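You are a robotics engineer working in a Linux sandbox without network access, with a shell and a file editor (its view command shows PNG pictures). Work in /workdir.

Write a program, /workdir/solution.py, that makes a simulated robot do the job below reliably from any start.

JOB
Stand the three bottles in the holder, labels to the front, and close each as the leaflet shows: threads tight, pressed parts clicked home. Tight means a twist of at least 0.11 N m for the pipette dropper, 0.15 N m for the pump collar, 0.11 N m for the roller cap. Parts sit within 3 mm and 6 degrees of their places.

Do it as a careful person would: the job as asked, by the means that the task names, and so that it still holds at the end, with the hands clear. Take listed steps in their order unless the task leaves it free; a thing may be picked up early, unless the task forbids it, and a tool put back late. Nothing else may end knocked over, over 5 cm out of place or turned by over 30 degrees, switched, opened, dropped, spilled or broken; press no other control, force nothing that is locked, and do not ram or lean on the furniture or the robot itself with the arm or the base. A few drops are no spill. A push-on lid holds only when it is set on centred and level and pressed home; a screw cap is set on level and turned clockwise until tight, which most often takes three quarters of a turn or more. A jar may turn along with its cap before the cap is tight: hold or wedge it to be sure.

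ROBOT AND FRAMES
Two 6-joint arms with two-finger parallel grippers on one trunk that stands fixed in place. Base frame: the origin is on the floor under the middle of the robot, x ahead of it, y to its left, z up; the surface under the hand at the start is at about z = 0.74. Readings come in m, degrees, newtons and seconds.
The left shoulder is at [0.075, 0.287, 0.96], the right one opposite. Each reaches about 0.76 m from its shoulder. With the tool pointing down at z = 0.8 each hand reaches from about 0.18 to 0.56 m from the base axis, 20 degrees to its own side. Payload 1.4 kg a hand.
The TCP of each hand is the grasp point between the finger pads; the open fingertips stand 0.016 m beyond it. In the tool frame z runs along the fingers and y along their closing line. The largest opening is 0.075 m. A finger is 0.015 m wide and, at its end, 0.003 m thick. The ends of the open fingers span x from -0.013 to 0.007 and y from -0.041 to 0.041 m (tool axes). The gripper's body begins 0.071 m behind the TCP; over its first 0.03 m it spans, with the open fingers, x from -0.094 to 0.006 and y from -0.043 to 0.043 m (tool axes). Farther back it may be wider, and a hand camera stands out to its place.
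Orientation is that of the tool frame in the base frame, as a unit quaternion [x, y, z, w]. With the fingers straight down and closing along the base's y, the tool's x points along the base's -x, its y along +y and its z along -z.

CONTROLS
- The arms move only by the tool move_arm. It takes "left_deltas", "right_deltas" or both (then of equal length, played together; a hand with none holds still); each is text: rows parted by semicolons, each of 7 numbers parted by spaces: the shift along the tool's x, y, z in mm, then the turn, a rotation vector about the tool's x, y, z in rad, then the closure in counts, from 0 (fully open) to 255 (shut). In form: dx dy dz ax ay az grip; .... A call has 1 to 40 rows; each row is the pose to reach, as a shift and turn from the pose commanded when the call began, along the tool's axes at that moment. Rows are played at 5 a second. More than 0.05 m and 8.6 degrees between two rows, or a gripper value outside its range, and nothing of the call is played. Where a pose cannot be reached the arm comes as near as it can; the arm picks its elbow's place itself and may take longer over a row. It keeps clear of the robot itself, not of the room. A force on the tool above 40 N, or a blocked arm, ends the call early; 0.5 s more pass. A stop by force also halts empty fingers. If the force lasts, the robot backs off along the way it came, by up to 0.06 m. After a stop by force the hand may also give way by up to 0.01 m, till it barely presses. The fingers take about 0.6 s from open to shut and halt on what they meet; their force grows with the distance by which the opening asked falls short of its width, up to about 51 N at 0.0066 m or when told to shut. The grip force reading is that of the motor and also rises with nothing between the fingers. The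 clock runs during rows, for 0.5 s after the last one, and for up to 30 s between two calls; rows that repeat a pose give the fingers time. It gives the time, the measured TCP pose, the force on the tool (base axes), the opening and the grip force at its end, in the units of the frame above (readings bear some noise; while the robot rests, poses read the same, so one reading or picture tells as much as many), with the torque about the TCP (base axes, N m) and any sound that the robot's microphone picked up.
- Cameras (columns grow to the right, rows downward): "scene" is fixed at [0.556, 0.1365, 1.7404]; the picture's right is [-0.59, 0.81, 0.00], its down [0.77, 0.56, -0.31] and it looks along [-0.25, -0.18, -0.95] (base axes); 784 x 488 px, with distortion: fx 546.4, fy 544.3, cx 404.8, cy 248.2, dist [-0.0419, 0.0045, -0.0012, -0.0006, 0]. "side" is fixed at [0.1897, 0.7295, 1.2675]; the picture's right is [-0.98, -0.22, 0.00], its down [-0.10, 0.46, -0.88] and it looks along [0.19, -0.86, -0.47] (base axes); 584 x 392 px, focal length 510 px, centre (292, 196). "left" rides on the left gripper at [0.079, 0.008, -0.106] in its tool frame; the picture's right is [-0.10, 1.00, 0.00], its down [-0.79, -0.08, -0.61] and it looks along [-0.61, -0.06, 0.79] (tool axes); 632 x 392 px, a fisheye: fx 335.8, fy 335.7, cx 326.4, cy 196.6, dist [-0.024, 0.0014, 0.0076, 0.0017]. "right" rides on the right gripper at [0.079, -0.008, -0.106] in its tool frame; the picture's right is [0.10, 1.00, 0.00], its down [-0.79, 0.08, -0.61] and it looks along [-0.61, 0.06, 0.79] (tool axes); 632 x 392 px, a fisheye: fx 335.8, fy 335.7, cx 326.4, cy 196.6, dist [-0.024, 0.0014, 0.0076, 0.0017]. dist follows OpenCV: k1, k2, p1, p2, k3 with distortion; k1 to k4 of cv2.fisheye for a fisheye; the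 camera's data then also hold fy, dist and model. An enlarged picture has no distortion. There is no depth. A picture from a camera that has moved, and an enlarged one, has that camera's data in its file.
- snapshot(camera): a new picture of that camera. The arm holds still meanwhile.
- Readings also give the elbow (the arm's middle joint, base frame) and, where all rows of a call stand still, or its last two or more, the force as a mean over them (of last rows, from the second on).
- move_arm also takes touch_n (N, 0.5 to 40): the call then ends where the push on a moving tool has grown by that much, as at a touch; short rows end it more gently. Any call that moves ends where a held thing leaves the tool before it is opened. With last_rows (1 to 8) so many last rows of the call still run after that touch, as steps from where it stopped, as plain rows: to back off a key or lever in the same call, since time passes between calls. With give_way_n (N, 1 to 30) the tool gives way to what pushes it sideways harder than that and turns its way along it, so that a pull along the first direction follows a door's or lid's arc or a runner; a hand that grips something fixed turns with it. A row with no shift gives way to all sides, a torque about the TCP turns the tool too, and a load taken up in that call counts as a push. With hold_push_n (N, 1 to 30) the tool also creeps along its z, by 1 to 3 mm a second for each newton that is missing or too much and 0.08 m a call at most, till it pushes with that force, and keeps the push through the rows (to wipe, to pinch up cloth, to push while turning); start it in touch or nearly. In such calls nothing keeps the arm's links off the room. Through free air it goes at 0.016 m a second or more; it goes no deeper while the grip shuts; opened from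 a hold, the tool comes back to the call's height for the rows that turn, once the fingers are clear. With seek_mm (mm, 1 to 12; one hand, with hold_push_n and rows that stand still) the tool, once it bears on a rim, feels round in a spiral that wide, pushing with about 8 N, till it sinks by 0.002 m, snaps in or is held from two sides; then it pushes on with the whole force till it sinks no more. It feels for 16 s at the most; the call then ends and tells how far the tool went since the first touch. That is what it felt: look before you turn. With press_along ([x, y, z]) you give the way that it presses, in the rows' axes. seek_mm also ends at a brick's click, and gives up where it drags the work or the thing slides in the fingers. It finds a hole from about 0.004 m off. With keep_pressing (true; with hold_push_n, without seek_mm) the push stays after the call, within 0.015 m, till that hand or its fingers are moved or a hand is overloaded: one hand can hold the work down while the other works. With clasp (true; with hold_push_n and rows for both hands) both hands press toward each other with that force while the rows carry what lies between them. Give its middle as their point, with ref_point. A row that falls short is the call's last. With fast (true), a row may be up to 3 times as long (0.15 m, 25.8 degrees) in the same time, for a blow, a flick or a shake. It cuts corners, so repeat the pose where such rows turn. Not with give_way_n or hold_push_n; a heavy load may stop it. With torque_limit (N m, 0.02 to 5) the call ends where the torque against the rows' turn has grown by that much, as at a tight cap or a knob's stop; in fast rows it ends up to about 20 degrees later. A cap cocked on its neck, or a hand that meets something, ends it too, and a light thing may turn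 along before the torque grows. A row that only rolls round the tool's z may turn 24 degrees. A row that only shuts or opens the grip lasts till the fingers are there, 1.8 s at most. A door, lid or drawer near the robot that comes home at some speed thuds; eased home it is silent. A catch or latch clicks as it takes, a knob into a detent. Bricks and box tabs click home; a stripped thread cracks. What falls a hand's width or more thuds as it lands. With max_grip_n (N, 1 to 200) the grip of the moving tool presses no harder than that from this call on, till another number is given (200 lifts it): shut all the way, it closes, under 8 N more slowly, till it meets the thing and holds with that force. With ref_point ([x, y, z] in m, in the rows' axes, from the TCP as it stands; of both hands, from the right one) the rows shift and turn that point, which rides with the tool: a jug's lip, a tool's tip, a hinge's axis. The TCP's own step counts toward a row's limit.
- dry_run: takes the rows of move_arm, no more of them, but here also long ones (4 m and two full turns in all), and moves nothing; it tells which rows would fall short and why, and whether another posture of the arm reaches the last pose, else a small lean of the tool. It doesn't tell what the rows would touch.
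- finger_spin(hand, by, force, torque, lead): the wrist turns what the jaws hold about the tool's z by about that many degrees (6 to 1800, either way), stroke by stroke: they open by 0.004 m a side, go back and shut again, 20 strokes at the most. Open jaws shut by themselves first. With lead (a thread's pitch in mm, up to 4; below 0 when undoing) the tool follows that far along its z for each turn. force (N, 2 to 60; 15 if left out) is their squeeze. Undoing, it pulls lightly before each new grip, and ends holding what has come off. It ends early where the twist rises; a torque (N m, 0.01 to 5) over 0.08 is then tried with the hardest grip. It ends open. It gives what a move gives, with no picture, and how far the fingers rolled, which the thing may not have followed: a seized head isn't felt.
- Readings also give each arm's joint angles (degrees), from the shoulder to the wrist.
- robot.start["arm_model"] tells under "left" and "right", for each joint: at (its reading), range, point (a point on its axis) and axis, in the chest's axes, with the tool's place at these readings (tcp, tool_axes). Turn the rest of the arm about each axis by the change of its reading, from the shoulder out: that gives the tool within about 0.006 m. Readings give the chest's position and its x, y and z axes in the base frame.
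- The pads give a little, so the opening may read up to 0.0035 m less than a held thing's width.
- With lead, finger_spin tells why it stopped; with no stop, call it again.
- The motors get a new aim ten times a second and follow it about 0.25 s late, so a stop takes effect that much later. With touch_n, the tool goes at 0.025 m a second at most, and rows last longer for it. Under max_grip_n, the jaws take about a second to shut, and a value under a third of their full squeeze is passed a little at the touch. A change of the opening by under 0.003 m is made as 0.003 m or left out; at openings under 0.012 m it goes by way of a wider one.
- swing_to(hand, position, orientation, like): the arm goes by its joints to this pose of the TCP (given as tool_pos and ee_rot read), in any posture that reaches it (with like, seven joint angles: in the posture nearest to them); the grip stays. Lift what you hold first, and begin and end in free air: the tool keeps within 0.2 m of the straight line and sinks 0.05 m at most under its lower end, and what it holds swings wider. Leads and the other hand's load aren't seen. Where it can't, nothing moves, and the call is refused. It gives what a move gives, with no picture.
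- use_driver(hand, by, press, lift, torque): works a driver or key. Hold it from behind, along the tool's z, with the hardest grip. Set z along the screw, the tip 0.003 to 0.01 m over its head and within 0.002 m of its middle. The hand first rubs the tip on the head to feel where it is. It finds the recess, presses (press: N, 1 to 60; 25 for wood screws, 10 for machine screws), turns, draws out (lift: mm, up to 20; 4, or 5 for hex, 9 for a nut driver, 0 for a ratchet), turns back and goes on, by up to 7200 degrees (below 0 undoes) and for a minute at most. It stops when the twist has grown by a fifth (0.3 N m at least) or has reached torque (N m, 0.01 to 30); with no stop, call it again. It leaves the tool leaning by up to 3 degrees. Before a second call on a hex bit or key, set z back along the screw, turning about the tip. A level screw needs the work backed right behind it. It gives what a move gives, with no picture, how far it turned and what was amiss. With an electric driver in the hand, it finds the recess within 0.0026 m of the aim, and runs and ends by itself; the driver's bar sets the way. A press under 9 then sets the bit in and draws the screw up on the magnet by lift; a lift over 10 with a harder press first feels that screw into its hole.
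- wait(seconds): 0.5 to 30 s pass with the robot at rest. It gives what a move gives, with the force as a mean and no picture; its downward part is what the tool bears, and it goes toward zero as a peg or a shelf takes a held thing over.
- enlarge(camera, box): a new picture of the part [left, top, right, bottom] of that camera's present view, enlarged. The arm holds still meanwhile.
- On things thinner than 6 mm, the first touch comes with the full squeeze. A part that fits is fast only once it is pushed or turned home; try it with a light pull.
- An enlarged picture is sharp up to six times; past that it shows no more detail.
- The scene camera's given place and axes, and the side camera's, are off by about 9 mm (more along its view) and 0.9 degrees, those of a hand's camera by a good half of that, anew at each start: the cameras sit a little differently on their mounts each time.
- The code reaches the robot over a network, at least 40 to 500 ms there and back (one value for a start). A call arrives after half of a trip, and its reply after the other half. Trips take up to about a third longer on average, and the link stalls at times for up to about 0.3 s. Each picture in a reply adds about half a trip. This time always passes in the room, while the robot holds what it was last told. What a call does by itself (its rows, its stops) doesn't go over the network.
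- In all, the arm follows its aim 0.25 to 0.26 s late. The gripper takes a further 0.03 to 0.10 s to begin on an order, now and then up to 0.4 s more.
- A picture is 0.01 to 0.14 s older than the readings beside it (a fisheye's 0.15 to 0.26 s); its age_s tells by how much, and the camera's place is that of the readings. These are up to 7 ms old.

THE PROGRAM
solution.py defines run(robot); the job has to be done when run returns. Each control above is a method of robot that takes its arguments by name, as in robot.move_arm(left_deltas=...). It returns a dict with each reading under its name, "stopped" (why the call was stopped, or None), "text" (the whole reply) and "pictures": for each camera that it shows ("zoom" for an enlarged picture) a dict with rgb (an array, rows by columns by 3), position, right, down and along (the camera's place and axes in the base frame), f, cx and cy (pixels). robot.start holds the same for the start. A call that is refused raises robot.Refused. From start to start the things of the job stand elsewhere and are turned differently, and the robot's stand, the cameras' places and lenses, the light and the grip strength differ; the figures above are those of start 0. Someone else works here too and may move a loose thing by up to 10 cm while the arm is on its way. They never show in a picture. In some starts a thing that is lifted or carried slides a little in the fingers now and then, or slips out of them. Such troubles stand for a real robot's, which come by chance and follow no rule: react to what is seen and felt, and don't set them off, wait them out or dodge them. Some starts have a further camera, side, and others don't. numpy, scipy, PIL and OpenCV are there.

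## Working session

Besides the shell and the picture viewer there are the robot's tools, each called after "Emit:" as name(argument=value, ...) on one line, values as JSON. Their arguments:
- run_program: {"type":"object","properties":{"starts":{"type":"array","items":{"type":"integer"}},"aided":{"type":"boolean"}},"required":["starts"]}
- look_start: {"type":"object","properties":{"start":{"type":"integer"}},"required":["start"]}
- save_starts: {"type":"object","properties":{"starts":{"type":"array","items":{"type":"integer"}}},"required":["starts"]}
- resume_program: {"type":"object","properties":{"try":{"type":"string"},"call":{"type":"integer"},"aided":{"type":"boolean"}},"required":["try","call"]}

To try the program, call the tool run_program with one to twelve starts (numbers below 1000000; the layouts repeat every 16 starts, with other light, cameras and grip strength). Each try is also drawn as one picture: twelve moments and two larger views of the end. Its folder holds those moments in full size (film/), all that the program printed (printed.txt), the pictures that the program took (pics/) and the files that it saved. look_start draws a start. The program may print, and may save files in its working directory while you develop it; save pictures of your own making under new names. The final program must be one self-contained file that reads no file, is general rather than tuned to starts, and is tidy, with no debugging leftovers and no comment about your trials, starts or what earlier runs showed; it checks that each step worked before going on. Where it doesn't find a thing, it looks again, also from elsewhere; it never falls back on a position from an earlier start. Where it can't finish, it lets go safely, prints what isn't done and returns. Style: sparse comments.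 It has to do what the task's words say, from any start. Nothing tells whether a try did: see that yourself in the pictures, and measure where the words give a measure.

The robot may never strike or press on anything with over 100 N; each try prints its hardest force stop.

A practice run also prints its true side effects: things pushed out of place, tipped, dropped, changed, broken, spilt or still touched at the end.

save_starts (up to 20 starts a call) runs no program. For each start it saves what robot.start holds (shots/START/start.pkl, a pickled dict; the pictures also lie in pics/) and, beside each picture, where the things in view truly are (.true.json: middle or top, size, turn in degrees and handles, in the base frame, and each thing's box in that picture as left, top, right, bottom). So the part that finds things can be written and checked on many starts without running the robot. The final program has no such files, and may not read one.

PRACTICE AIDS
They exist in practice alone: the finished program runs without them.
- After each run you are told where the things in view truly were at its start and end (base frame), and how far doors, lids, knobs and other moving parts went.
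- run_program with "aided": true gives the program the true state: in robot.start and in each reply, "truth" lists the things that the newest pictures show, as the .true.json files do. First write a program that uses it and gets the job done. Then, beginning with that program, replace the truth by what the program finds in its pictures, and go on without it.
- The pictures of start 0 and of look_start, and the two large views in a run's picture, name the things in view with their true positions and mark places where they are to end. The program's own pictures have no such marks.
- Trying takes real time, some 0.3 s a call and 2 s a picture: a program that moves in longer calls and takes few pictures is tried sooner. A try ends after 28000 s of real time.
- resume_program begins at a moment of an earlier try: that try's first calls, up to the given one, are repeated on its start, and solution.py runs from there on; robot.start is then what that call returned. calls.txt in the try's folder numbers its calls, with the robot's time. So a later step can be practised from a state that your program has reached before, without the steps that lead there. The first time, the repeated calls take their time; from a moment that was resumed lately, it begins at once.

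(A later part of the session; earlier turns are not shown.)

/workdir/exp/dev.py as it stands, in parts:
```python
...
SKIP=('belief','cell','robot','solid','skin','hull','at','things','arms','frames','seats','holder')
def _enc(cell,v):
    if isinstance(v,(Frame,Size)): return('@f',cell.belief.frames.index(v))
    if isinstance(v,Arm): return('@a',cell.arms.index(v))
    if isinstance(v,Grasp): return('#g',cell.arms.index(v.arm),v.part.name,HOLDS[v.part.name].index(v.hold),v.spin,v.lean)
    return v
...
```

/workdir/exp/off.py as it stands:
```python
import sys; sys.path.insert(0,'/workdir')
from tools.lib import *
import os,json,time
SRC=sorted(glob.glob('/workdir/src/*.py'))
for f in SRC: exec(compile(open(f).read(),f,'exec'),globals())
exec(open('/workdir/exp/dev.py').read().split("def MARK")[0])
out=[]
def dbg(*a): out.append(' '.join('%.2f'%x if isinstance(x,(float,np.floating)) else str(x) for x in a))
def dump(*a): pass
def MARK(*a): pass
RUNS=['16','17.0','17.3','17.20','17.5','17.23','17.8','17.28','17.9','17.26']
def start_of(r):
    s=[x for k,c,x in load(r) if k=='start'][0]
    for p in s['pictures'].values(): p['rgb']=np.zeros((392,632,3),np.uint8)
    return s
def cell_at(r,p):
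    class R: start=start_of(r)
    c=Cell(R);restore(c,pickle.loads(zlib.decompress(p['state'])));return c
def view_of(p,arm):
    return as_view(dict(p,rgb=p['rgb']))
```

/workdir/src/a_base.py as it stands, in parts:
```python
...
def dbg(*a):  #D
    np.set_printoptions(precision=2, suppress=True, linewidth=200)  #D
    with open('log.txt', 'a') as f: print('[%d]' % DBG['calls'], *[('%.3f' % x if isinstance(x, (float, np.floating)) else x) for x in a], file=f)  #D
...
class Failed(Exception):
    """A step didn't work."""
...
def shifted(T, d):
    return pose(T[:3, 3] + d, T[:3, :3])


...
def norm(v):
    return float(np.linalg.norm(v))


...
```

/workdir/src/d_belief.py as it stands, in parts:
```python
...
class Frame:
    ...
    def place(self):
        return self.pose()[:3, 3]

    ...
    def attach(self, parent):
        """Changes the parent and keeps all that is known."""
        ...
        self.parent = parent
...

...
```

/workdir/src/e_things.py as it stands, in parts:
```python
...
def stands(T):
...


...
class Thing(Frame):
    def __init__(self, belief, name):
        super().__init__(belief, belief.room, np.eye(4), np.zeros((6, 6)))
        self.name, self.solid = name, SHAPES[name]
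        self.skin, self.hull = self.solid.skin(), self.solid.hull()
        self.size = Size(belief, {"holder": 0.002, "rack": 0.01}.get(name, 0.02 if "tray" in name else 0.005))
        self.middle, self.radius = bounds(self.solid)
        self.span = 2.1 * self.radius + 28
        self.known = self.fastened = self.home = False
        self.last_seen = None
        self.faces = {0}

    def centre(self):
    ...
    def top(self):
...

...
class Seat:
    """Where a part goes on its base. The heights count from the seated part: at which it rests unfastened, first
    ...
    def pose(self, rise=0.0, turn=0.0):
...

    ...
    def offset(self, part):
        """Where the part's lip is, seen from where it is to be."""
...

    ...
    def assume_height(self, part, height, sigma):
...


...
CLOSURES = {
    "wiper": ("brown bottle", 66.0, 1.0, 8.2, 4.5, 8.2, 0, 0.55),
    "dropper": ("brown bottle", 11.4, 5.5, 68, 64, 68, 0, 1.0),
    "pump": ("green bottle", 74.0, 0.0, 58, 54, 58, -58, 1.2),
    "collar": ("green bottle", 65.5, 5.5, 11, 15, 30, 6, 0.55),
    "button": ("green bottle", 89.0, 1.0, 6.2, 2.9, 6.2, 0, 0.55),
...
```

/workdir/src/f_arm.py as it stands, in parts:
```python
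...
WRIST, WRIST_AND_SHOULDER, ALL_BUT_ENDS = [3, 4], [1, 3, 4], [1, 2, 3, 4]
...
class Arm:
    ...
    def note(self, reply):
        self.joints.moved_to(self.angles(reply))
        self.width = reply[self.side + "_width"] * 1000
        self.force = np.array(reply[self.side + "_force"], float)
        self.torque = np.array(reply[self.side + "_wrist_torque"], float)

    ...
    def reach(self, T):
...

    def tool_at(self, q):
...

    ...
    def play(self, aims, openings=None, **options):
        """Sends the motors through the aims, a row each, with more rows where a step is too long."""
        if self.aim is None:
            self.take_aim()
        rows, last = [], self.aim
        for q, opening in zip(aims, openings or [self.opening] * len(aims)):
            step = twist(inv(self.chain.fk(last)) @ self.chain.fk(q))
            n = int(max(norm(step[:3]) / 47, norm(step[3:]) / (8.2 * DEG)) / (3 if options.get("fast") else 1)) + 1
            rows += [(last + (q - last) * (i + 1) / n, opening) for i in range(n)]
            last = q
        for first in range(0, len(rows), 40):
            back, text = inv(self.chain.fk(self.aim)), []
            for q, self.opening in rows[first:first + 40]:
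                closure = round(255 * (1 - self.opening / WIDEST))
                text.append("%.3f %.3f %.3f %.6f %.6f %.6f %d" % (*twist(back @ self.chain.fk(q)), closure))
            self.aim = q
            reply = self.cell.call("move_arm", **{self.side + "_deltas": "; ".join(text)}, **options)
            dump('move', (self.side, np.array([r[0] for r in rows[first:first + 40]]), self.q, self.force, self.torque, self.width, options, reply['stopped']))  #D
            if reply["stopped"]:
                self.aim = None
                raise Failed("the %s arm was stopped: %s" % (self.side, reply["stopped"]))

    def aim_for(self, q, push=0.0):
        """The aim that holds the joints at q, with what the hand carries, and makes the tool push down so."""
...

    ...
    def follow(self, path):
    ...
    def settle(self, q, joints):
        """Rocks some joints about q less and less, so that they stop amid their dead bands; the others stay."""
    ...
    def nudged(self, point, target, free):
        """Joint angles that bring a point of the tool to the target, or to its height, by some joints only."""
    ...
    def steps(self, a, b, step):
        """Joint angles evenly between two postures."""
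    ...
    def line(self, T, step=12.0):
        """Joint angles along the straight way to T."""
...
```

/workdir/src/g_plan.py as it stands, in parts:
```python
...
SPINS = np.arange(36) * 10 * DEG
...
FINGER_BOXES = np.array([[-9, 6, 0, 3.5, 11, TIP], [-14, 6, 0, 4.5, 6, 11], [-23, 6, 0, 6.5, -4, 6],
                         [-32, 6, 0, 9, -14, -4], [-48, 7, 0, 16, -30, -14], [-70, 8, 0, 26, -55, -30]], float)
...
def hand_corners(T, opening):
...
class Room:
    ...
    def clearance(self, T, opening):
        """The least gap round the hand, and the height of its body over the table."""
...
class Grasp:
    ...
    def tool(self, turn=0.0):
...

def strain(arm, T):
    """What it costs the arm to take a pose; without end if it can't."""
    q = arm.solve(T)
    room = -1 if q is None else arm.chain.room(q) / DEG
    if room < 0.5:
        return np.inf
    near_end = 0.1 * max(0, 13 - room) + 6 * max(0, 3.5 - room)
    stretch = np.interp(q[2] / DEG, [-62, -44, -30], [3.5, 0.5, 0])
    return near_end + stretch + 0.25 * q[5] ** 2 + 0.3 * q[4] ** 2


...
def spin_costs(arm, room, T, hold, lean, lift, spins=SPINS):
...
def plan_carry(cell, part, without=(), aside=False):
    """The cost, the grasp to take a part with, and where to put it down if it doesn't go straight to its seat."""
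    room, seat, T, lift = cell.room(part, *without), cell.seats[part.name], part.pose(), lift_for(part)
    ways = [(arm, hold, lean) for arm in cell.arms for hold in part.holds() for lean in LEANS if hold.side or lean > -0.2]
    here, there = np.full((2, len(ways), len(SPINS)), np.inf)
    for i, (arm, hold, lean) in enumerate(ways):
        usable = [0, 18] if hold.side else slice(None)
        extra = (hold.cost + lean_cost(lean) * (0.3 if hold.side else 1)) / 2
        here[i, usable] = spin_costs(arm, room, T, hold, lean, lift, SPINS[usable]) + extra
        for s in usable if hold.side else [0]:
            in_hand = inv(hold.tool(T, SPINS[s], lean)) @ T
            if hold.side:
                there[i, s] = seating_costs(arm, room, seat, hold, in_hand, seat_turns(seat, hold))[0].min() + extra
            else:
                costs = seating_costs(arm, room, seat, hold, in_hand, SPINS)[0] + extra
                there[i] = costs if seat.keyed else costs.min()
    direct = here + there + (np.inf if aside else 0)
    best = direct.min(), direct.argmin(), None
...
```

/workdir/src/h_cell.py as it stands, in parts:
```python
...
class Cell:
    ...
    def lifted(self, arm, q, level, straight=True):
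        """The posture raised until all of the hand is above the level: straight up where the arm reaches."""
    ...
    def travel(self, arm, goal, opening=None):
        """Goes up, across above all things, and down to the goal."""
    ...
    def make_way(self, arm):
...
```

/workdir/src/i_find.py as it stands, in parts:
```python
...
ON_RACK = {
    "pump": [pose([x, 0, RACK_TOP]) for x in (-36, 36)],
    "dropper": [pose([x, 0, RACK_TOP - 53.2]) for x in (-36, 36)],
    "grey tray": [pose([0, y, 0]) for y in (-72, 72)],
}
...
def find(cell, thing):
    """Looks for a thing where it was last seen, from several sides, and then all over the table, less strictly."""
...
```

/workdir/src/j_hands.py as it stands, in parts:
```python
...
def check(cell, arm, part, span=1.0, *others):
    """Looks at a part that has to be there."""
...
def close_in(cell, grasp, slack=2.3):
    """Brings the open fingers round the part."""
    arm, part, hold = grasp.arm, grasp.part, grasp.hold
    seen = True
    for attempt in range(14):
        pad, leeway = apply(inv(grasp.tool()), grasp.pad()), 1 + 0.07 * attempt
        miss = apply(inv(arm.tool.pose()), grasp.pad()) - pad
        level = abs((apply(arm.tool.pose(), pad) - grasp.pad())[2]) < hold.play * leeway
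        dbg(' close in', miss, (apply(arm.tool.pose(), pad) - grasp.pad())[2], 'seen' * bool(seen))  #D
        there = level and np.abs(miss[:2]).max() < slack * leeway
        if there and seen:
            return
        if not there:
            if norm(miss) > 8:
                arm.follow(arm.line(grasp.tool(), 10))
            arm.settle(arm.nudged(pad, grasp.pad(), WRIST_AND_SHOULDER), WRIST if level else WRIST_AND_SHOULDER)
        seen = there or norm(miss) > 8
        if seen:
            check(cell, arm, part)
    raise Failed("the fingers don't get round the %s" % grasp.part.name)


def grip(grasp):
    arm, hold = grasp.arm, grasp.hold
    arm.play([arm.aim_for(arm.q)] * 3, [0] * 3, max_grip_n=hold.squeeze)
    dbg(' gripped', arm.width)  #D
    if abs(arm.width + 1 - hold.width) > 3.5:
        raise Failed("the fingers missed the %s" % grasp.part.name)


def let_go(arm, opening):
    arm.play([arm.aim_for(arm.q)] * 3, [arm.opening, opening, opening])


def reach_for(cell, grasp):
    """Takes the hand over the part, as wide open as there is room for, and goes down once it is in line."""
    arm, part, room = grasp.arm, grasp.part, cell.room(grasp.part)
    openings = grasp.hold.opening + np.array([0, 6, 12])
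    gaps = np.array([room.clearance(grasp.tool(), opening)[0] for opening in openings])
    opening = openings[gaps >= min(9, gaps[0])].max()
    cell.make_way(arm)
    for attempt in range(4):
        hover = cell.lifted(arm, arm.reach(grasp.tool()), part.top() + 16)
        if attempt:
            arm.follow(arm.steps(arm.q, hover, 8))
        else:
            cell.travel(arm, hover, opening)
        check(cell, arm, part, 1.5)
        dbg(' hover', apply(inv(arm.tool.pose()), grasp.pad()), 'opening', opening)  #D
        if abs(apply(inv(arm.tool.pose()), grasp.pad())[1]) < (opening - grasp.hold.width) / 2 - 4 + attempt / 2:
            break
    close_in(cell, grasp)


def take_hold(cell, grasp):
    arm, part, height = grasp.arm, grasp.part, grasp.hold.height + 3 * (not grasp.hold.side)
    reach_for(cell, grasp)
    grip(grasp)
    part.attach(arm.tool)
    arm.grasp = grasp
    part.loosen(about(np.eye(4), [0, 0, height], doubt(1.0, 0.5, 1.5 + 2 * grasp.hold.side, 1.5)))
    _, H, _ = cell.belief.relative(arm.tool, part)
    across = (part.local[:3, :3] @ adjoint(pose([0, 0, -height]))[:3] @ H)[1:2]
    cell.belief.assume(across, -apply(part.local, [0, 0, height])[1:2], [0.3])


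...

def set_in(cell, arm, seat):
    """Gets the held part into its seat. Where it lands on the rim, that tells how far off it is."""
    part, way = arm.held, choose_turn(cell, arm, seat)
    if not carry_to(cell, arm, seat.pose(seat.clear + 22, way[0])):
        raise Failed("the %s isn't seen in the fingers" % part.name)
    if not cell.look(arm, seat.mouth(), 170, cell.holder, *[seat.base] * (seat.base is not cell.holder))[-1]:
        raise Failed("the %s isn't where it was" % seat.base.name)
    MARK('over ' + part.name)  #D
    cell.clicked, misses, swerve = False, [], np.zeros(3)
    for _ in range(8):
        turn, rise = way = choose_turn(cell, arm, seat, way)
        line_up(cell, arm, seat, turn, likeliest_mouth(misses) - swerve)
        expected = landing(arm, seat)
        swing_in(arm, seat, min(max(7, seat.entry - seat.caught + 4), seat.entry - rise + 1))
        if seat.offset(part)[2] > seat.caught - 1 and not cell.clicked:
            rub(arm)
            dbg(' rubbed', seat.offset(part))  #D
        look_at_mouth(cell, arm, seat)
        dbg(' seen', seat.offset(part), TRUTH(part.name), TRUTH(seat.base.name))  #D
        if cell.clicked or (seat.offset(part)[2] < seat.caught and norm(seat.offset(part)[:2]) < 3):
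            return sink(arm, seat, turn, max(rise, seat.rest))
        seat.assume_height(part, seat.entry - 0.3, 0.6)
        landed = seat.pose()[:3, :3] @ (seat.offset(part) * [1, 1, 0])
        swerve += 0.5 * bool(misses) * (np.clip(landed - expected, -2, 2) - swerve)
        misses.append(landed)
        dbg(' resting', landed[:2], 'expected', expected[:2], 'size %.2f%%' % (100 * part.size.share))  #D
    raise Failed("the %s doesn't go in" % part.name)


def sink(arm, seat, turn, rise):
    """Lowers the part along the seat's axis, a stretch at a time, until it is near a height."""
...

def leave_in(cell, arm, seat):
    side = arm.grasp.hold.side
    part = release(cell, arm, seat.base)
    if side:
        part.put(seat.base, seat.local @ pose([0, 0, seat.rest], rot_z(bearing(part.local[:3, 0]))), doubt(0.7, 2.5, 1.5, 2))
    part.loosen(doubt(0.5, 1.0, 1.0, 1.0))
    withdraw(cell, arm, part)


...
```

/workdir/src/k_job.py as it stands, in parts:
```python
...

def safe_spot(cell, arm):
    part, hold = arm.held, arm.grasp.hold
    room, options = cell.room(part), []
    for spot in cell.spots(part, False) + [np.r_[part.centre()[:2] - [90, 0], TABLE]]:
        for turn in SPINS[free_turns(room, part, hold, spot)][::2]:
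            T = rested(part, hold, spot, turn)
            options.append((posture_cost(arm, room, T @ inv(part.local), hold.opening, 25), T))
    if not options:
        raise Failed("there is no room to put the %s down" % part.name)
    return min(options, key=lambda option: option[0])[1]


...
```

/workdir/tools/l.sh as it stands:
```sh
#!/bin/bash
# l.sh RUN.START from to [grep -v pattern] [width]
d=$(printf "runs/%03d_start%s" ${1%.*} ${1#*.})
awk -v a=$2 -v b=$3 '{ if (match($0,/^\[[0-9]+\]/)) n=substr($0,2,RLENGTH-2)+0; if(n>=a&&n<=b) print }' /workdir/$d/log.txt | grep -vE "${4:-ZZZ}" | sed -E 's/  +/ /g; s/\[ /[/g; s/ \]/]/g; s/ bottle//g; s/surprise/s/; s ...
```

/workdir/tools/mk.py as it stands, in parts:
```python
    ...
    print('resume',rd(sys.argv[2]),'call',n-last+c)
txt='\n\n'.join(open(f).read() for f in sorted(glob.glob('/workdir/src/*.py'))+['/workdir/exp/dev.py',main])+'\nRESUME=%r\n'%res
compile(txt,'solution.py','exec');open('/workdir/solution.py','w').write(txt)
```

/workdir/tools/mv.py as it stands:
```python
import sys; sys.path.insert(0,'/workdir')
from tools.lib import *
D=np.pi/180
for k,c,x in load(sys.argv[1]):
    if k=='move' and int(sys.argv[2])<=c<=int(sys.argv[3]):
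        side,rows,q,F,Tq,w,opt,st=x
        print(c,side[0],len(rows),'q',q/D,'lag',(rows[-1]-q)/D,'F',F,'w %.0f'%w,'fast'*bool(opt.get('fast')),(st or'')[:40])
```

```bash
cd /workdir && tools/l.sh 28.63 186 204 "pic" 170; tools/mv.py 28.63 196 200 2>&1 | head -30; tools/l.sh 28.56 150 156 "pic" 170
```

```text
[186] settle [1, 3, 4] [1.28 -5.42 -1.91 8.06 -3.45 -1.97]
[187] fit dropper SLIP sup 0.70 weak 0.56 n 289 s 1.2 [2.59 2.4 1.85 0.4 0.37 0.23]
[187] close in [-10.54 -8.77 51.59] 53.026 seen
[189] settle [1, 3, 4] [1.62 -5.61 -1.66 7.93 -4.36 -2.3]
[190] fit dropper sup 0.72 weak 0.55 n 290 s 1.4 [0.71 2.77 1.77 0.31 -0.04 0.21]
[190] close in [-13.27 -9.81 50.63] 52.887 seen
[192] settle [1, 3, 4] [1.48 -5.29 -2.45 9.04 -4.05 -2.26]
[193] fit dropper sup 0.72 weak 0.57 n 267 s 2.2 [0.79 1.97 1.61 0.37 -0.1 0.09]
[193] close in [-12.98 -10.07 50.93] 53.170 seen
[195] settle [1, 3, 4] [1.81 -5.51 -1.57 8.01 -4.82 -2.71]
[196] fit dropper sup 0.71 weak 0.57 n 267 s 1.9 [0.38 2.08 1.07 0.39 -0. 0.12]
[196] close in [-14.39 -10.16 50.3] 52.946 seen
[198] settle [1, 3, 4] [1.75 -5.4 -1.87 8.29 -4.74 -2.7]
[199] fit dropper sup 0.75 weak 0.47 n 255 s 2.0 [0.25 2.24 1.36 0.41 -0.04 0.2]
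[199] close in [-14.14 -9.95 50.54] 53.072 seen
[201] settle [1, 3, 4] [1.55 -5.46 -1.81 8.21 -4.53 -2.24]
[202] fit dropper sup 0.74 weak 0.29 n 243 s 2.5 [0.14 2.26 2.02 0.5 -0.13 0.27]
[202] close in [-14.24 -9.92 50.42] 53.008 seen
[204] settle [1, 3, 4] [1.43 -5.73 -1.42 7.73 -4.09 -1.98]
bash: line 62: tools/mv.py: Permission denied
[150] ===== dropper t=340 real 440
[150] PLAN direct dropper 8.103 here 4.058 there 1.405
[150] PLAN dropper 8.103 left h 84 lean 40.000 spin 180.000 via None
[152] fit dropper SLIP sup 0.55 weak 0.31 n 157 s 0.5 [1.06 -0.51 2.53 -2.03 -0.15 0.13]
[152] hover [21.91 -2.73 37.31] opening 40
[152] close in [20.84 -2.73 23.81] 31.643 seen
[154] settle [1, 3, 4] [0.22 0.03 -0.65 0.19 -0.05 0.01]
[155] fit dropper SLIP sup 0.57 weak 0.25 n 275 s 2.4 [-2.39 -18.29 2.27 -18.34 3.1 0.76]
[155] close in [4.63 -8.4 3.17] 5.344 seen
[155] TROUBLE the left arm can't reach
```

```bash
cd /workdir && tools/l.sh 28.63 176 186 "ZZ" 170; grep -n "pic " runs/028_start63/log.txt | awk -F'[][]' '$2>=178 && $2<=190' | head; cat tools/show.py | head -30
```

```text
[176] settle [1, 3, 4] [0.05 -0.26 -0.23 0.18 -0.13 -0.19]
[176] close in [-0.63 1.41 2.81] 2.811 
[177] pic 70 f 748
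[177] fit dropper sup 0.72 weak 0.57 n 211 s 1.8 [-0.18 0.56 -1.63 -0.17 0.2 -0.02]
[177] close in [-2.28 0.68 2.83] 2.855 seen
[178] gripped 28.700
[178] TROUBLE the fingers missed the dropper
[182] ===== wiper t=399 real 593
[182] PLAN direct wiper inf here 16.448 there 0.900
[182] PLAN wiper 25.128 right h 12 lean 40.000 spin 0.000 via (array([395.97, -272.79, 744.]), np.float64(5.759586531581287))
[182] PLAN direct dropper inf here 23.460 there 1.871
[182] PLAN dropper 33.745 right h 84 lean -9.000 spin 180.000 via (array([413.4 , -177.04, 743.88]), np.float64(2.443460952792061))
[184] pic 71 f 648
[184] fit dropper sup 0.69 weak 0.60 n 184 s 2.0 [2.08 2.08 2.14 0.31 -0.09 0.35]
[184] hover [-7.37 -6.38 64.69] opening 40
[184] close in [-6.59 -6.38 51.86] 52.396 seen
[186] settle [1, 3, 4] [1.28 -5.42 -1.91 8.06 -3.45 -1.97]
393:[184]  pic 71 f 648
398:[187]  pic 72 f 991
402:[190]  pic 73 f 994
import sys; sys.path.insert(0,'/workdir')
from tools.lib import *
src('a','b','c','d','e',g=globals())
a=sys.argv[2:];plain='plain' in a;ns=[]
for x in a:
    if x[0].isdigit(): r=[int(y) for y in x.split('-')];ns+=list(range(r[0],r[-1]+1))
c=min(len(ns),4 if len(ns)<=12 else 6)
show(globals(),sys.argv[1],ns,cols=c,w=min(632,1600//c if len(ns)<=12 else 1920//c),plain=plain)
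```

View /workdir/runs/028_start63/film.png

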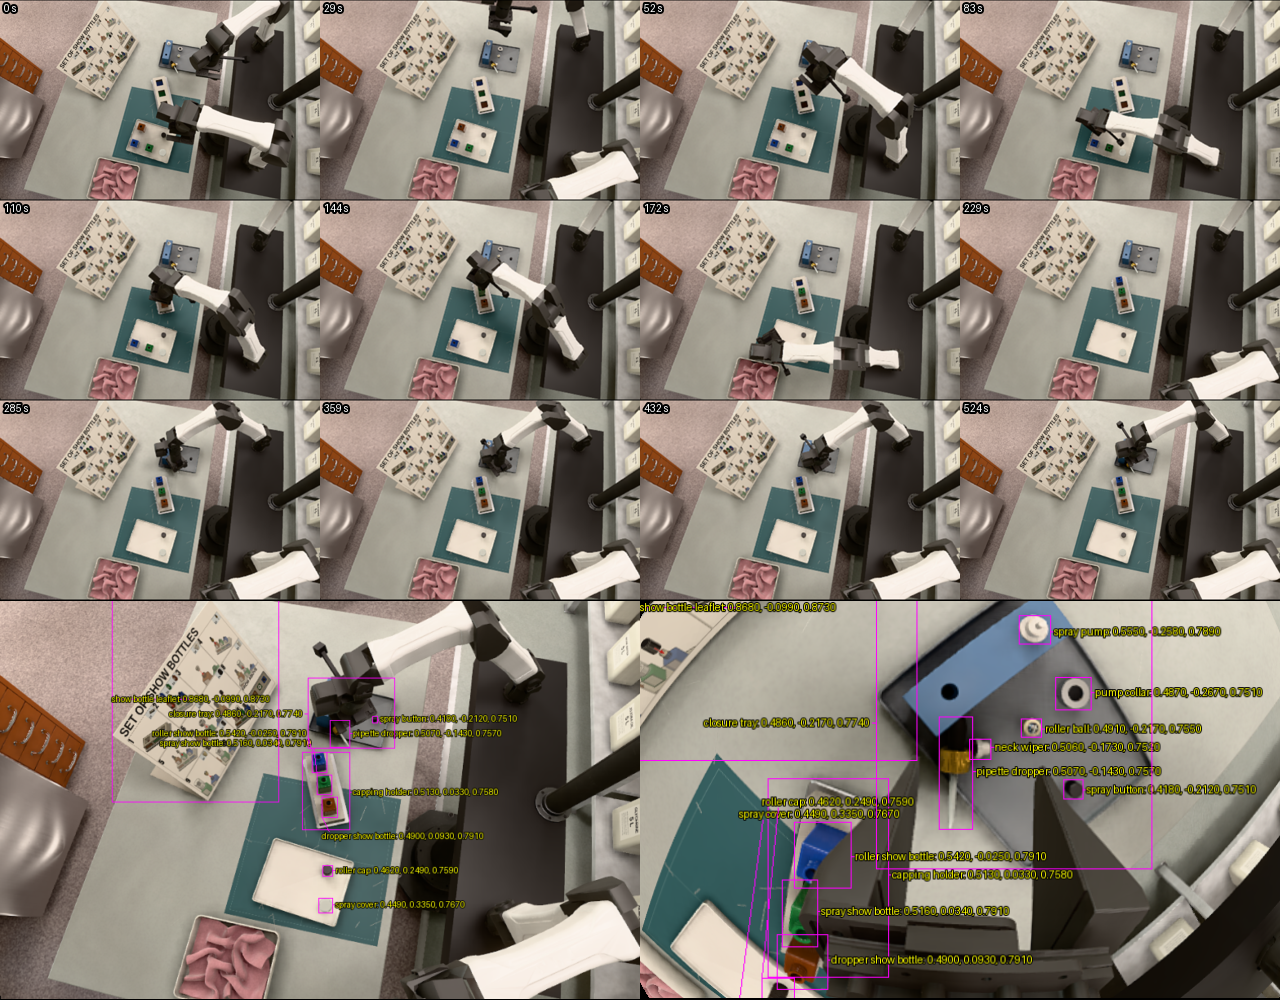

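```bash
cd /workdir && cp -r src exp/src_ctx8 && cat > /tmp/e.py <<'E'
import sys;sys.path.insert(0,'/workdir')
from tools.ed import *
J='src/j_hands.py';G='src/g_plan.py';F='src/f_arm.py';K='src/k_job.py';E='src/e_things.py'
cut(J,'def grip(grasp):','def let_go','''def grip(grasp):
    arm, hold = grasp.arm, grasp.hold
    aim = arm.aim_for(arm.q)
    for _ in range(3):
        before, rows = arm.width, 2 + max(1, int((arm.width - hold.width) / 5))
        arm.play([aim] * rows, [0] * rows, max_grip_n=hold.squeeze)
        dbg(' gripped', arm.width, 'from', before, 'rows', rows, 'force', arm.squeeze)  #D
        if arm.width < hold.width + 0.5 or arm.width > before - 1:
            break
    if abs(arm.width + 1 - hold.width) > 3.5:
        raise Failed("the fingers missed the %s" % grasp.part.name)


''')
sub(F,'''        self.force = np.array(''','''        self.squeeze = reply[self.side + "_finger_force"]  #D
        self.force = np.array(''')
cut(J,'def reach_for(cell, grasp):','def take_hold','''def roomy(room, T, opening):
    """The tool's pose, shifted level by as little as gives the hand some room."""
    poses = [shifted(T, [x, y, 0]) for x in range(-12, 13, 6) for y in range(-12, 13, 6)]
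    return max(poses, key=lambda P: min(9, room.clearance(P, opening)[0]) - 0.1 * norm(P - T))


def reach_for(cell, grasp):
    """Takes the hand over the part, as wide open as there is room for, and goes down once it is in line."""
    arm, part, room = grasp.arm, grasp.part, cell.room(grasp.part)
    play, opening = max((min(room.clearance(grasp.tool(), grasp.hold.width + extra)[0] + 2, extra / 2),
                         grasp.hold.width + extra) for extra in (9, 13, 19, 25))

    def hover():
        return cell.lifted(arm, arm.reach(grasp.tool()), part.top() + 14)

    cell.make_way(arm)
    cell.travel(arm, arm.reach(roomy(room, arm.tool_at(hover()), opening)), opening)
    for attempt in range(5):
        check(cell, arm, part, 1.5)
        goal = arm.tool_at(hover())[:3, 3]
        miss = norm((arm.tool.place() - goal)[:2])
        dbg(' hover', arm.tool.place() - goal, 'opening', opening, 'play', play)  #D
        if miss < max(1.5, play - 3) + attempt / 2:
            break
        if miss > 4:
            arm.follow(arm.steps(arm.q, hover(), 8))
        if play < 8 or miss <= 4:
            arm.settle(arm.nudged(np.zeros(3), goal, WRIST_AND_SHOULDER), WRIST)
    close_in(cell, grasp)


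''')
sub(J,'''                arm.follow(arm.line(grasp.tool(), 10))
''','''                arm.follow(arm.line(grasp.tool(), 10))
                if (arm.tool.place() - grasp.tool()[:3, 3])[2] > 9 + 3 * (attempt == 0):
                    raise Failed("the fingers come down on something beside the %s" % part.name)
''')
sub(J,'''    reach_for(cell, grasp)
    grip(grasp)
    part.attach(arm.tool)
''','''    part.setbacks.append(grasp)
    reach_for(cell, grasp)
    grip(grasp)
    part.setbacks.pop()
    part.attach(arm.tool)
''')
sub(E,'''        self.faces = {0}
''','''        self.faces, self.setbacks = {0}, []
''')
sub(J,'''norm(seat.offset(part)[:2]) < 3):
            return sink(arm, seat, turn, max(rise, seat.rest))
        seat.assume_height(part, seat.entry - 0.3, 0.6)
''','''norm(seat.offset(part)[:2]) < 7):
            return sink(arm, seat, turn, max(rise, seat.rest))
        if seat.offset(part)[2] > seat.caught:
            seat.assume_height(part, seat.entry - 0.3, 0.6)
''')
sub(F,'''            if reply["stopped"]:
                self.aim = None
                raise Failed("the %s arm was stopped: %s" % (self.side, reply["stopped"]))''','''            if reply["stopped"] or "out of reach" in reply["text"]:
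                self.aim = None
                raise Failed("the %s arm was stopped: %s" % (self.side, reply["stopped"] or "out of reach"))''')
sub(G,'''def strain(arm, T):''','''def trunk_gap(T):
    """How far the gripper's housing stays from the stand that carries the shoulders."""
    x, y, z = hand_corners(T, 0)[len(FINGER_BOXES):].reshape(-1, 3).T
    return np.sqrt((x - 44) ** 2 + np.maximum(np.abs(y) - 403, 0) ** 2 + np.maximum(z - 815, 0) ** 2).min() - 130


def strain(arm, T):''')
sub(G,'''    if room < 0.5:
        return np.inf
    near_end = 0.1 * max(0, 13 - room) + 6 * max(0, 3.5 - room)
''','''    gap = trunk_gap(T) if room >= 0.5 and T[0, 3] < 420 else np.inf
    if room < 0.5 or gap < 0:
        return np.inf
    near_end = 0.1 * max(0, 13 - room) + 6 * max(0, 3.5 - room) + 0.01 * max(0, 25 - gap) ** 2
''')
sub(G,'''        here[i, usable] = spin_costs(arm, room, T, hold, lean, lift, SPINS[usable]) + extra
''','''        failures = sum(g.arm is arm and g.hold is hold and abs(g.lean - lean) < 0.1 for g in part.setbacks)
        here[i, usable] = spin_costs(arm, room, T, hold, lean, lift, SPINS[usable]) + extra + 2.5 * failures
''')
sub(K,'''                leave_in(cell, arm, seat)
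            else:
                put_down''','''                leave_in(cell, arm, seat)
            elif not (part.name == "pump" and stands(part.pose()) and hang_in_rack(cell, arm)):
                put_down''')
sub(K,'''def safe_spot(''','''def hang_in_rack(cell, arm):
    """The pump can't stand on its tube."""
    seat = Seat(cell.things["rack"], ON_RACK["pump"][0][:3, 3], *CLOSURES["pump"][2:])
    with suppress(Failed):
        find(cell, seat.base)
        set_in(cell, arm, seat)
        leave_in(cell, arm, seat)
    return not arm.held


def safe_spot(''')
sub(K,'''        find(cell, seat.base)
        set_in(cell, arm, seat)
        leave_in(cell, arm, seat)
    return not''','''        set_in(cell, arm, seat)
        leave_in(cell, arm, seat)
    return not''')
sub(K,'''stands(part.pose()) and hang_in_rack''','''stands(part.pose()) and hang_in_rack''')
sub('exp/dev.py','''def _enc(cell,v):
''','''def _enc(cell,v):
    if isinstance(v,list) and v and isinstance(v[0],Grasp): return []
''')
E
python3 /tmp/e.py && cat exp/planchk.py && python3 tools/mk.py exp/m3.py
```

```text
exec(open('/workdir/exp/off.py').read())
DROP={3:(-.71,.70,0),8:(-.89,.46,0),12:(.42,-.9,0),15:(.54,-.81,-.22)}
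def fake(st):
    class R: start=pickle.load(open(f'/workdir/shots/{st}/start.pkl','rb'))
    c=Cell(R);DBG['truth']={}
    for s in (st,st+16,st+32):
      for f in glob.glob(f'/workdir/shots/{s}/pics/*.true.json'):
        j=json.load(open(f))
        for t in (j if isinstance(j,list) else j['things']):
            if t['name'] in NAMES: DBG['truth'].setdefault(NAMES[t['name']],t)
    from_truth(c);th=c.things;g=th['grey tray'];g.known=True;g.local=th['rack'].local@pose([0,-72,0]);th['pump'].attach(th['rack'])
    if st in DROP:
        z=unit(DROP[st]);x=unit(np.cross(UP,z));th['dropper'].local=pose(np.array(DBG['truth']['dropper']['centre'])*1000,np.c_[x,np.cross(z,x),z])@pose([0,0,-49.5])
    if st==15: th['wiper'].local=pose([476,-166,751],rot_z(-161*DEG)@rot([0,71*DEG,0]))@pose([0,0,-6.6])
    return c
def f(l): return l[5:].replace('None','').replace('array','').replace('np.float64','')
for st in map(int,sys.argv[2:]):
    c=fake(st);th=c.things;print('--',st,[n for n in th if not th[n].known]);t0=time.time();line=[]
    for n in(*BOTTLES,*CLOSURES):
        p=th[n];seat=c.seats[n]
        for leg in range(5*(p.known and(sys.argv[1]=='all' or n in sys.argv[1]))):
            out.clear()
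            try: g,spot=plan_leg(c,p)
            except Failed as e: line.append('FAIL '+str(e));break
            cost=[float(l.split(g.part.name)[1].split()[0]) for l in out if l.startswith('PLAN '+g.part.name)][0 if g.part is p else -1]
            line.append('%s:%s%d%s/%.0f%s'%(g.part.name[:5],g.arm.side[0],round(g.lean/DEG),'h%d s%d'%(g.hold.height,g.spin/DEG) if g.hold.side else'',cost,'>' if spot is not None else''))
            if spot is None: break
            g.part.put(c.belief.room,spot,np.zeros((6,6)))
        p.put(seat.base,seat.local,np.zeros((6,6)));p.known=True
        if n in SCREWED and sys.argv[1]=='all': g,sw=plan_strokes(c,p,np.pi);line.append('(%s%d %d)'%(g.arm.side[0],round(g.lean/DEG),round(sw/DEG)))
    print('  ',' '.join(line),'%.0fs'%(time.time()-t0),flush=True)
```

```bash
cd /workdir && (timeout 500 python3 exp/planchk.py "dropper wiper" 5 8 15 & timeout 500 python3 exp/planchk.py "dropper wiper" 3 12 7; wait) 2>&1 | tail -14; python3 -m pyflakes solution.py 2>&1 | head
```

```text
-- 3 []
   wiper:r28/2 dropp:r22h84 s180/8 2s
-- 12 []
   wiper:r22/1 dropp:r-9h84 s0/12 2s
-- 5 []
   wiper:r22/1 dropp:r0h84 s0/9 5s
-- 7 []
   wiper:r22/1 dropp:r-17h62 s0/4 2s
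-- 8 []
   wiper:r22/1 dropp:l40h84 s180/8 2s
-- 15 []
   dropp:r15h62 s180/43> wiper:r22h12 s180/6 dropp:l34h62 s180/4 6s
python3.13: No module named pyflakes
```

Emit:
run_program(starts=[49,50,53,56,44,63], aided=true)

```text
start 49: the program ran to its end; ended at 951 s after 473 calls; force stops 0; side effects: none; picture: runs/030_start49/film.png
truly, at the start (base frame, m): capping holder middle [0.476, -0.091, 0.758], turned 113.0 degrees; dropper show bottle middle [0.489, 0.099, 0.781], turned -116.0 degrees; spray show bottle middle [0.463, 0.206, 0.781], turned -116.0 degrees; roller show bottle middle [0.53, 0.173, 0.781], turned -116.0 degrees; spray pump middle [0.492, -0.356, 0.789], turned -90.0 degrees; neck wiper middle [0.425, -0.27, 0.75], turned -90.0 degrees; pipette dropper middle [0.39, -0.47, 0.752], turned 108.0 degrees; pump collar middle [0.425, -0.37, 0.751], turned -90.0 degrees; spray button middle [0.352, -0.32, 0.751], turned -90.0 degrees; spray cover middle [0.403, 0.235, 0.767], turned -116.0 degrees; roller ball middle [0.425, -0.32, 0.755], turned -90.0 degrees; roller cap middle [0.386, 0.15, 0.759], turned -116.0 degrees; show bottle tray middle [0.449, 0.166, 0.745], turned -116.0 degrees; closure tray middle [0.42, -0.32, 0.774], turned -90.0 degrees
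truly, at the end (base frame, m): capping holder middle [0.476, -0.091, 0.758], turned 113.0 degrees; dropper show bottle middle [0.497, -0.151, 0.791], turned 110.0 degrees; spray show bottle middle [0.472, -0.092, 0.791], turned 113.0 degrees; roller show bottle middle [0.448, -0.033, 0.791], turned 111.0 degrees; spray pump middle [0.472, -0.092, 0.809], turned -66.0 degrees; neck wiper middle [0.497, -0.151, 0.827], turned -81.0 degrees; pipette dropper middle [0.497, -0.151, 0.815], turned 22.0 degrees; pump collar middle [0.472, -0.092, 0.827], turned -63.0 degrees; spray button middle [0.472, -0.092, 0.85], turned -57.0 degrees; spray cover middle [0.472, -0.092, 0.84], turned -144.0 degrees; roller ball middle [0.448, -0.033, 0.831], turned -49.0 degrees; roller cap middle [0.448, -0.033, 0.832], turned -135.0 degrees
not home [] t=951

start 50: the program ran to its end; ended at 866 s after 480 calls; force stops 0; side effects: none; picture: runs/030_start50/film.png
truly, at the start (base frame, m): capping holder middle [0.391, -0.19, 0.758], turned -172.0 degrees; dropper show bottle middle [0.533, 0.057, 0.781], turned -86.0 degrees; spray show bottle middle [0.457, 0.136, 0.781], turned -86.0 degrees; roller show bottle middle [0.532, 0.141, 0.781], turned -86.0 degrees; spray pump middle [0.483, -0.41, 0.789], turned -92.0 degrees; neck wiper middle [0.419, -0.322, 0.75], turned -92.0 degrees; pipette dropper middle [0.32, -0.43, 0.757], turned 35.0 degrees; pump collar middle [0.416, -0.422, 0.751], turned -92.0 degrees; spray button middle [0.344, -0.37, 0.751], turned -92.0 degrees; spray cover middle [0.391, 0.131, 0.767], turned -86.0 degrees; roller ball middle [0.417, -0.372, 0.755], turned -92.0 degrees; roller cap middle [0.418, 0.049, 0.759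], turned -86.0 degrees; closure tray middle [0.412, -0.372, 0.774], turned -92.0 degrees; face cloth middle [0.596, 0.366, 0.758], its own corners [[0.694, 0.454, 0.756], [0.505, 0.455, 0.747], [0.496, 0.303, 0.747], [0.694, 0.276, 0.751]], 39% lying open; face cloth tray middle [0.595, 0.365, 0.76], turned -90.0 degrees; show bottle tray middle [0.465, 0.094, 0.745], turned -86.0 degrees
truly, at the end (base frame, m): capping holder middle [0.391, -0.19, 0.758], turned -172.0 degrees; dropper show bottle middle [0.455, -0.186, 0.791], turned -175.0 degrees; spray show bottle middle [0.392, -0.195, 0.791], turned -172.0 degrees; roller show bottle middle [0.328, -0.203, 0.791], turned -175.0 degrees; spray pump middle [0.393, -0.195, 0.809], turned -71.0 degrees; neck wiper middle [0.455, -0.186, 0.827], turned -76.0 degrees; pipette dropper middle [0.455, -0.186, 0.815], turned 137.0 degrees; pump collar middle [0.392, -0.195, 0.827], turned -57.0 degrees; spray button middle [0.393, -0.195, 0.85], turned -53.0 degrees; spray cover middle [0.392, -0.195, 0.84], turned -118.0 degrees; roller ball middle [0.328, -0.203, 0.832], turned -58.0 degrees; roller cap middle [0.328, -0.203, 0.832], turned -104.0 degrees
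[77] the green bottle isn't where it should be
[257] the collar isn't where it should be
not home [] t=866

start 53: the program ran to its end; ended at 1525 s after 696 calls; force stops 0; side effects: none; picture: runs/030_start53/film.png
truly, at the start (base frame, m): capping holder middle [0.441, -0.154, 0.758], turned 21.0 degrees; dropper show bottle middle [0.527, 0.104, 0.781], turned -76.0 degrees; spray show bottle middle [0.439, 0.169, 0.781], turned -76.0 degrees; roller show bottle middle [0.512, 0.187, 0.781], turned -76.0 degrees; spray pump middle [0.492, -0.384, 0.789], turned -88.0 degrees; neck wiper middle [0.422, -0.3, 0.75], turned -88.0 degrees; pipette dropper middle [0.337, -0.38, 0.756], turned 74.0 degrees; pump collar middle [0.426, -0.4, 0.751], turned -88.0 degrees; spray button middle [0.351, -0.353, 0.751], turned -88.0 degrees; spray cover middle [0.374, 0.153, 0.767], turned -76.0 degrees; roller ball middle [0.424, -0.35, 0.755], turned -88.0 degrees; roller cap middle [0.415, 0.077, 0.759], turned -76.0 degrees; closure tray middle [0.419, -0.35, 0.774], turned -88.0 degrees; face cloth middle [0.596, 0.366, 0.758], its own corners [[0.694, 0.454, 0.756], [0.505, 0.455, 0.747], [0.496, 0.303, 0.747], [0.694, 0.276, 0.751]], 39% lying open; face cloth tray middle [0.595, 0.365, 0.76], turned -90.0 degrees; show bottle tray middle [0.454, 0.13, 0.745], turned -76.0 degrees
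truly, at the end (base frame, m): capping holder middle [0.441, -0.154, 0.758], turned 21.0 degrees; dropper show bottle middle [0.38, -0.173, 0.791], turned 19.0 degrees; spray show bottle middle [0.439, -0.15, 0.791], turned 19.0 degrees; roller show bottle middle [0.498, -0.127, 0.791], turned 21.0 degrees; spray pump middle [0.44, -0.15, 0.809], turned -73.0 degrees; neck wiper middle [0.38, -0.173, 0.827], turned -59.0 degrees; pipette dropper middle [0.38, -0.173, 0.815], turned -21.0 degrees; pump collar middle [0.439, -0.15, 0.827], turned -68.0 degrees; spray button middle [0.44, -0.15, 0.85], turned -58.0 degrees; spray cover middle [0.415, -0.297, 0.767], turned -136.0 degrees; roller ball middle [0.424, -0.35, 0.755], turned -88.0 degrees; roller cap middle [0.415, 0.077, 0.759], turned -76.0 degrees; closure tray middle [0.419, -0.35, 0.774], turned -88.0 degrees; show bottle leaflet middle [0.729, -0.144, 0.873], turned -87.0 degrees
[45] the left arm was stopped: stopped in row 3 (left hand): the held thing left the tool; the commanded pose is now the measured one
[82] the fingers missed the brown bottle
[133] the fingers don't get round the brown bottle
[501] the fingers don't get round the pump
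[523] the fingers don't get round the pump
[696] the cover isn't where it should be
FAILED work Enough()
not home ['cover', 'ball', 'cap'] t=1525

start 56: the program ran to its end; ended at 1050 s after 461 calls; force stops 0; side effects: none; picture: runs/030_start56/film.png
truly, at the start (base frame, m): capping holder middle [0.392, 0.003, 0.758], turned -97.0 degrees; dropper show bottle middle [0.485, 0.188, 0.781], turned -105.0 degrees; spray show bottle middle [0.438, 0.287, 0.781], turned -105.0 degrees; roller show bottle middle [0.511, 0.268, 0.781], turned -105.0 degrees; spray pump middle [0.481, -0.295, 0.789], turned -91.0 degrees; neck wiper middle [0.415, -0.208, 0.75], turned -91.0 degrees; pipette dropper middle [0.483, -0.184, 0.764], turned 162.0 degrees; pump collar middle [0.414, -0.308, 0.751], turned -91.0 degrees; spray button middle [0.342, -0.257, 0.751], turned -91.0 degrees; spray cover middle [0.373, 0.304, 0.767], turned -105.0 degrees; roller ball middle [0.415, -0.258, 0.755], turned -91.0 degrees; roller cap middle [0.373, 0.217, 0.759], turned -105.0 degrees; show bottle tray middle [0.432, 0.245, 0.745], turned -105.0 degrees; closure tray middle [0.41, -0.258, 0.774], turned -91.0 degrees; face cloth middle [0.596, 0.466, 0.758], its own corners [[0.694, 0.554, 0.756], [0.505, 0.555, 0.747], [0.496, 0.403, 0.747], [0.694, 0.376, 0.751]], 39% lying open; face cloth tray middle [0.595, 0.465, 0.76], turned -90.0 degrees
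truly, at the end (base frame, m): capping holder middle [0.392, 0.003, 0.758], turned -97.0 degrees; dropper show bottle middle [0.403, 0.066, 0.791], turned -99.0 degrees; spray show bottle middle [0.396, 0.003, 0.791], turned -97.0 degrees; roller show bottle middle [0.388, -0.061, 0.791], turned -99.0 degrees; spray pump middle [0.397, 0.003, 0.809], turned -68.0 degrees; neck wiper middle [0.403, 0.066, 0.827], turned -60.0 degrees; pipette dropper middle [0.403, 0.066, 0.815], turned -150.0 degrees; pump collar middle [0.396, 0.003, 0.827], turned -94.0 degrees; spray button middle [0.397, 0.003, 0.85], turned -57.0 degrees; spray cover middle [0.396, 0.003, 0.84], turned -144.0 degrees; roller ball middle [0.388, -0.061, 0.831], turned -50.0 degrees; roller cap middle [0.388, -0.061, 0.832], turned -123.0 degrees
not home [] t=1050

start 44: the program ran to its end; ended at 478 s after 240 calls; force stops 0; side effects: none; picture: runs/030_start44/film.png
truly, at the start (base frame, m): capping holder middle [0.499, 0.06, 0.758], turned -11.0 degrees; dropper show bottle middle [0.604, 0.236, 0.781], turned -88.0 degrees; spray show bottle middle [0.53, 0.317, 0.781], turned -88.0 degrees; roller show bottle middle [0.605, 0.32, 0.781], turned -88.0 degrees; spray pump middle [0.582, -0.255, 0.789], turned -100.0 degrees; neck wiper middle [0.531, -0.158, 0.75], turned -100.0 degrees; pipette dropper middle [0.524, -0.269, 0.761], turned 15.0 degrees; pump collar middle [0.513, -0.257, 0.751], turned -100.0 degrees; spray button middle [0.45, -0.195, 0.751], turned -100.0 degrees; spray cover middle [0.463, 0.314, 0.767], turned -88.0 degrees; roller ball middle [0.522, -0.208, 0.755], turned -100.0 degrees; roller cap middle [0.489, 0.231, 0.759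], turned -88.0 degrees; show bottle tray middle [0.537, 0.275, 0.745], turned -88.0 degrees; closure tray middle [0.517, -0.207, 0.774], turned -100.0 degrees
truly, at the end (base frame, m): capping holder middle [0.499, 0.06, 0.758], turned -11.0 degrees; dropper show bottle middle [0.436, 0.076, 0.791], turned -12.0 degrees; spray show bottle middle [0.499, 0.065, 0.791], turned -11.0 degrees; roller show bottle middle [0.562, 0.052, 0.791], turned -12.0 degrees; spray pump middle [0.582, -0.255, 0.789], turned -100.0 degrees; neck wiper middle [0.531, -0.158, 0.75], turned -100.0 degrees; pipette dropper middle [0.524, -0.269, 0.761], turned 15.0 degrees; pump collar middle [0.513, -0.257, 0.751], turned -100.0 degrees; spray button middle [0.45, -0.195, 0.751], turned -100.0 degrees; spray cover middle [0.463, 0.314, 0.767], turned -88.0 degrees; roller ball middle [0.522, -0.208, 0.755], turned -100.0 degrees; roller cap middle [0.489, 0.231, 0.759], turned -88.0 degrees; closure tray middle [0.517, -0.207, 0.774], turned -100.0 degrees; show bottle leaflet middle [0.912, -0.009, 0.873], turned -89.0 degrees
[53] the fingers missed the brown bottle
[59] the brown bottle isn't where it should be
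[120] the green bottle isn't where it should be
[133] the left arm was stopped: stopped in row 6 (left hand): the held thing left the tool; the commanded pose is now the measured one
[189] the blue bottle can't go to its seat the way it is held
[240] the fingers don't get round the wiper
FAILED work Enough()
not home ['wiper', 'dropper', 'pump', 'collar', 'button', 'cover', 'ball', 'cap'] t=478

start 63: the program ran to its end; ended at 1146 s after 579 calls; force stops 0; side effects: none; picture: runs/030_start63/film.png
truly, at the start (base frame, m): capping holder middle [0.513, 0.033, 0.758], turned -66.0 degrees; dropper show bottle middle [0.577, 0.238, 0.781], turned -96.0 degrees; spray show bottle middle [0.515, 0.328, 0.781], turned -96.0 degrees; roller show bottle middle [0.59, 0.321, 0.781], turned -96.0 degrees; spray pump middle [0.538, -0.257, 0.789], turned -90.0 degrees; neck wiper middle [0.476, -0.166, 0.751], turned -71.0 degrees; pipette dropper middle [0.481, -0.142, 0.761], turned 31.0 degrees; pump collar middle [0.471, -0.271, 0.751], turned -90.0 degrees; spray button middle [0.398, -0.22, 0.751], turned -90.0 degrees; spray cover middle [0.448, 0.335, 0.767], turned -96.0 degrees; roller ball middle [0.471, -0.221, 0.755], turned -90.0 degrees; roller cap middle [0.462, 0.249, 0.759], turned -96.0 degrees; show bottle tray middle [0.516, 0.286, 0.745], turned -96.0 degrees; closure tray middle [0.466, -0.221, 0.774], turned -90.0 degrees
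truly, at the end (base frame, m): capping holder middle [0.513, 0.033, 0.758], turned -66.0 degrees; dropper show bottle middle [0.491, 0.093, 0.791], turned -69.0 degrees; spray show bottle middle [0.516, 0.034, 0.791], turned -66.0 degrees; roller show bottle middle [0.542, -0.024, 0.791], turned -69.0 degrees; spray pump middle [0.515, 0.035, 0.809], turned -54.0 degrees; neck wiper middle [0.491, 0.093, 0.827], turned -64.0 degrees; pipette dropper middle [0.491, 0.093, 0.815], turned -41.0 degrees; pump collar middle [0.516, 0.034, 0.827], turned -84.0 degrees; spray button middle [0.515, 0.035, 0.85], turned -68.0 degrees; spray cover middle [0.516, 0.034, 0.84], turned -126.0 degrees; roller ball middle [0.542, -0.024, 0.831], turned -82.0 degrees; roller cap middle [0.542, -0.024, 0.832], turned -127.0 degrees
[131] the fingers missed the dropper
[177] the wiper isn't where it should be
not home [] t=1146
```

```bash
cd /workdir && tools/l.sh 30.53 30 90 "pic|fit|settle" 170 | head -70
```

```text
[30] hover [1.32 1.84 -0.8] opening 43 play 12.500
[30] close in [10.91 -0.22 21.31] 23.820 seen
[33] close in [1.87 -4.64 1.25] 2.168 seen
[34] close in [2.69 -1.93 3.41] 4.351 
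[35] close in [1.18 0.62 2.02] 2.332 
[36] close in [0.68 -0.1 2.75] 2.656 seen
[37] close in [0.66 1.35 1.06] 1.250 
[38] close in [-0.12 0.26 1.05] 0.803 seen
[39] gripped 17.300 from 43.000 rows 7 force 30.400
[40] TEXT ['stopped in row 3 (left hand): the held thing left the tool; the commanded pose is now the measured one']
[40] TROUBLE the left arm was stopped: stopped in row 3 (left hand): the held thing left the tool; the commanded pose is now the measured one
[45] ===== brown t=90 real 132
[45] LOOK left [524.39 108.83 740.] 0 ['brown']
[47] NOT SEEN holder
[47] NOT SEEN rack
[47] NOT SEEN grey tray
[47] guesses True [('brown', 0.73, [525.0, 106.0]), ('brown', 0.73, [526.0, 106.0])]
[48] rivals [('brown', 0.75), ('brown', 0.75)]
[48] label brown {2: -0.001, 3: 0.056}
[48] FOUND brown [520.49 104.07 781.4] [-0.01 -0. 1.] <brown [527 104 744 818] y-77 t0>
[48] PLAN direct brown 4.271 here 0.050 there 0.017
[48] PLAN brown 4.271 right h 66 lean 40.000 spin 90.000 via None
[51] hover [-9.25 9.75 -3.19] opening 43 play 12.500
[53] hover [-3.45 4.8 -1.26] opening 43 play 12.500
[53] close in [12.92 -5.92 19.7] 23.519 seen
[56] close in [6.48 -6.98 5.15] 8.223 seen
[59] close in [0.56 -5.28 -0.89] -0.312 seen
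[60] close in [11.2 -7.34 8.4] 13.679 
[63] close in [2.89 -6.29 3.09] 4.297 seen
[64] close in [1.94 -4.42 2.71] 3.343 
[65] close in [2.83 -4.14 4.02] 4.920 
[66] close in [1.28 -4.22 2.45] 2.704 
[67] close in [10.86 -6.58 10.45] 14.917 
[70] close in [3.89 -6.48 6.8] 7.844 seen
[73] close in [-2.5 -2.18 -2.54] -3.514 seen
[74] close in [5.79 -5.22 5.75] 8.246 
[77] close in [-1.48 -1.76 0.25] -0.696 seen
[78] gripped 1.600 from 43.000 rows 7 force 31.700
[78] TROUBLE the fingers missed the brown
[82] ===== brown t=182 real 217
[82] PLAN direct brown 5.476 here 0.108 there 0.016
[82] PLAN brown 5.330 left h 66 lean 15.000 spin 30.000 via (array([403.74, 123.67, 743.96]), np.float64(1.2217304763960306))
[85] hover [-3.14 -11.71 1.45] opening 43 play 12.500
[87] hover [-2.47 -0.63 -3.64] opening 43 play 12.500
[87] close in [3.57 2.18 20.12] 20.369 seen
[90] close in [0.13 -0.23 -1.36] -1.274 seen
```

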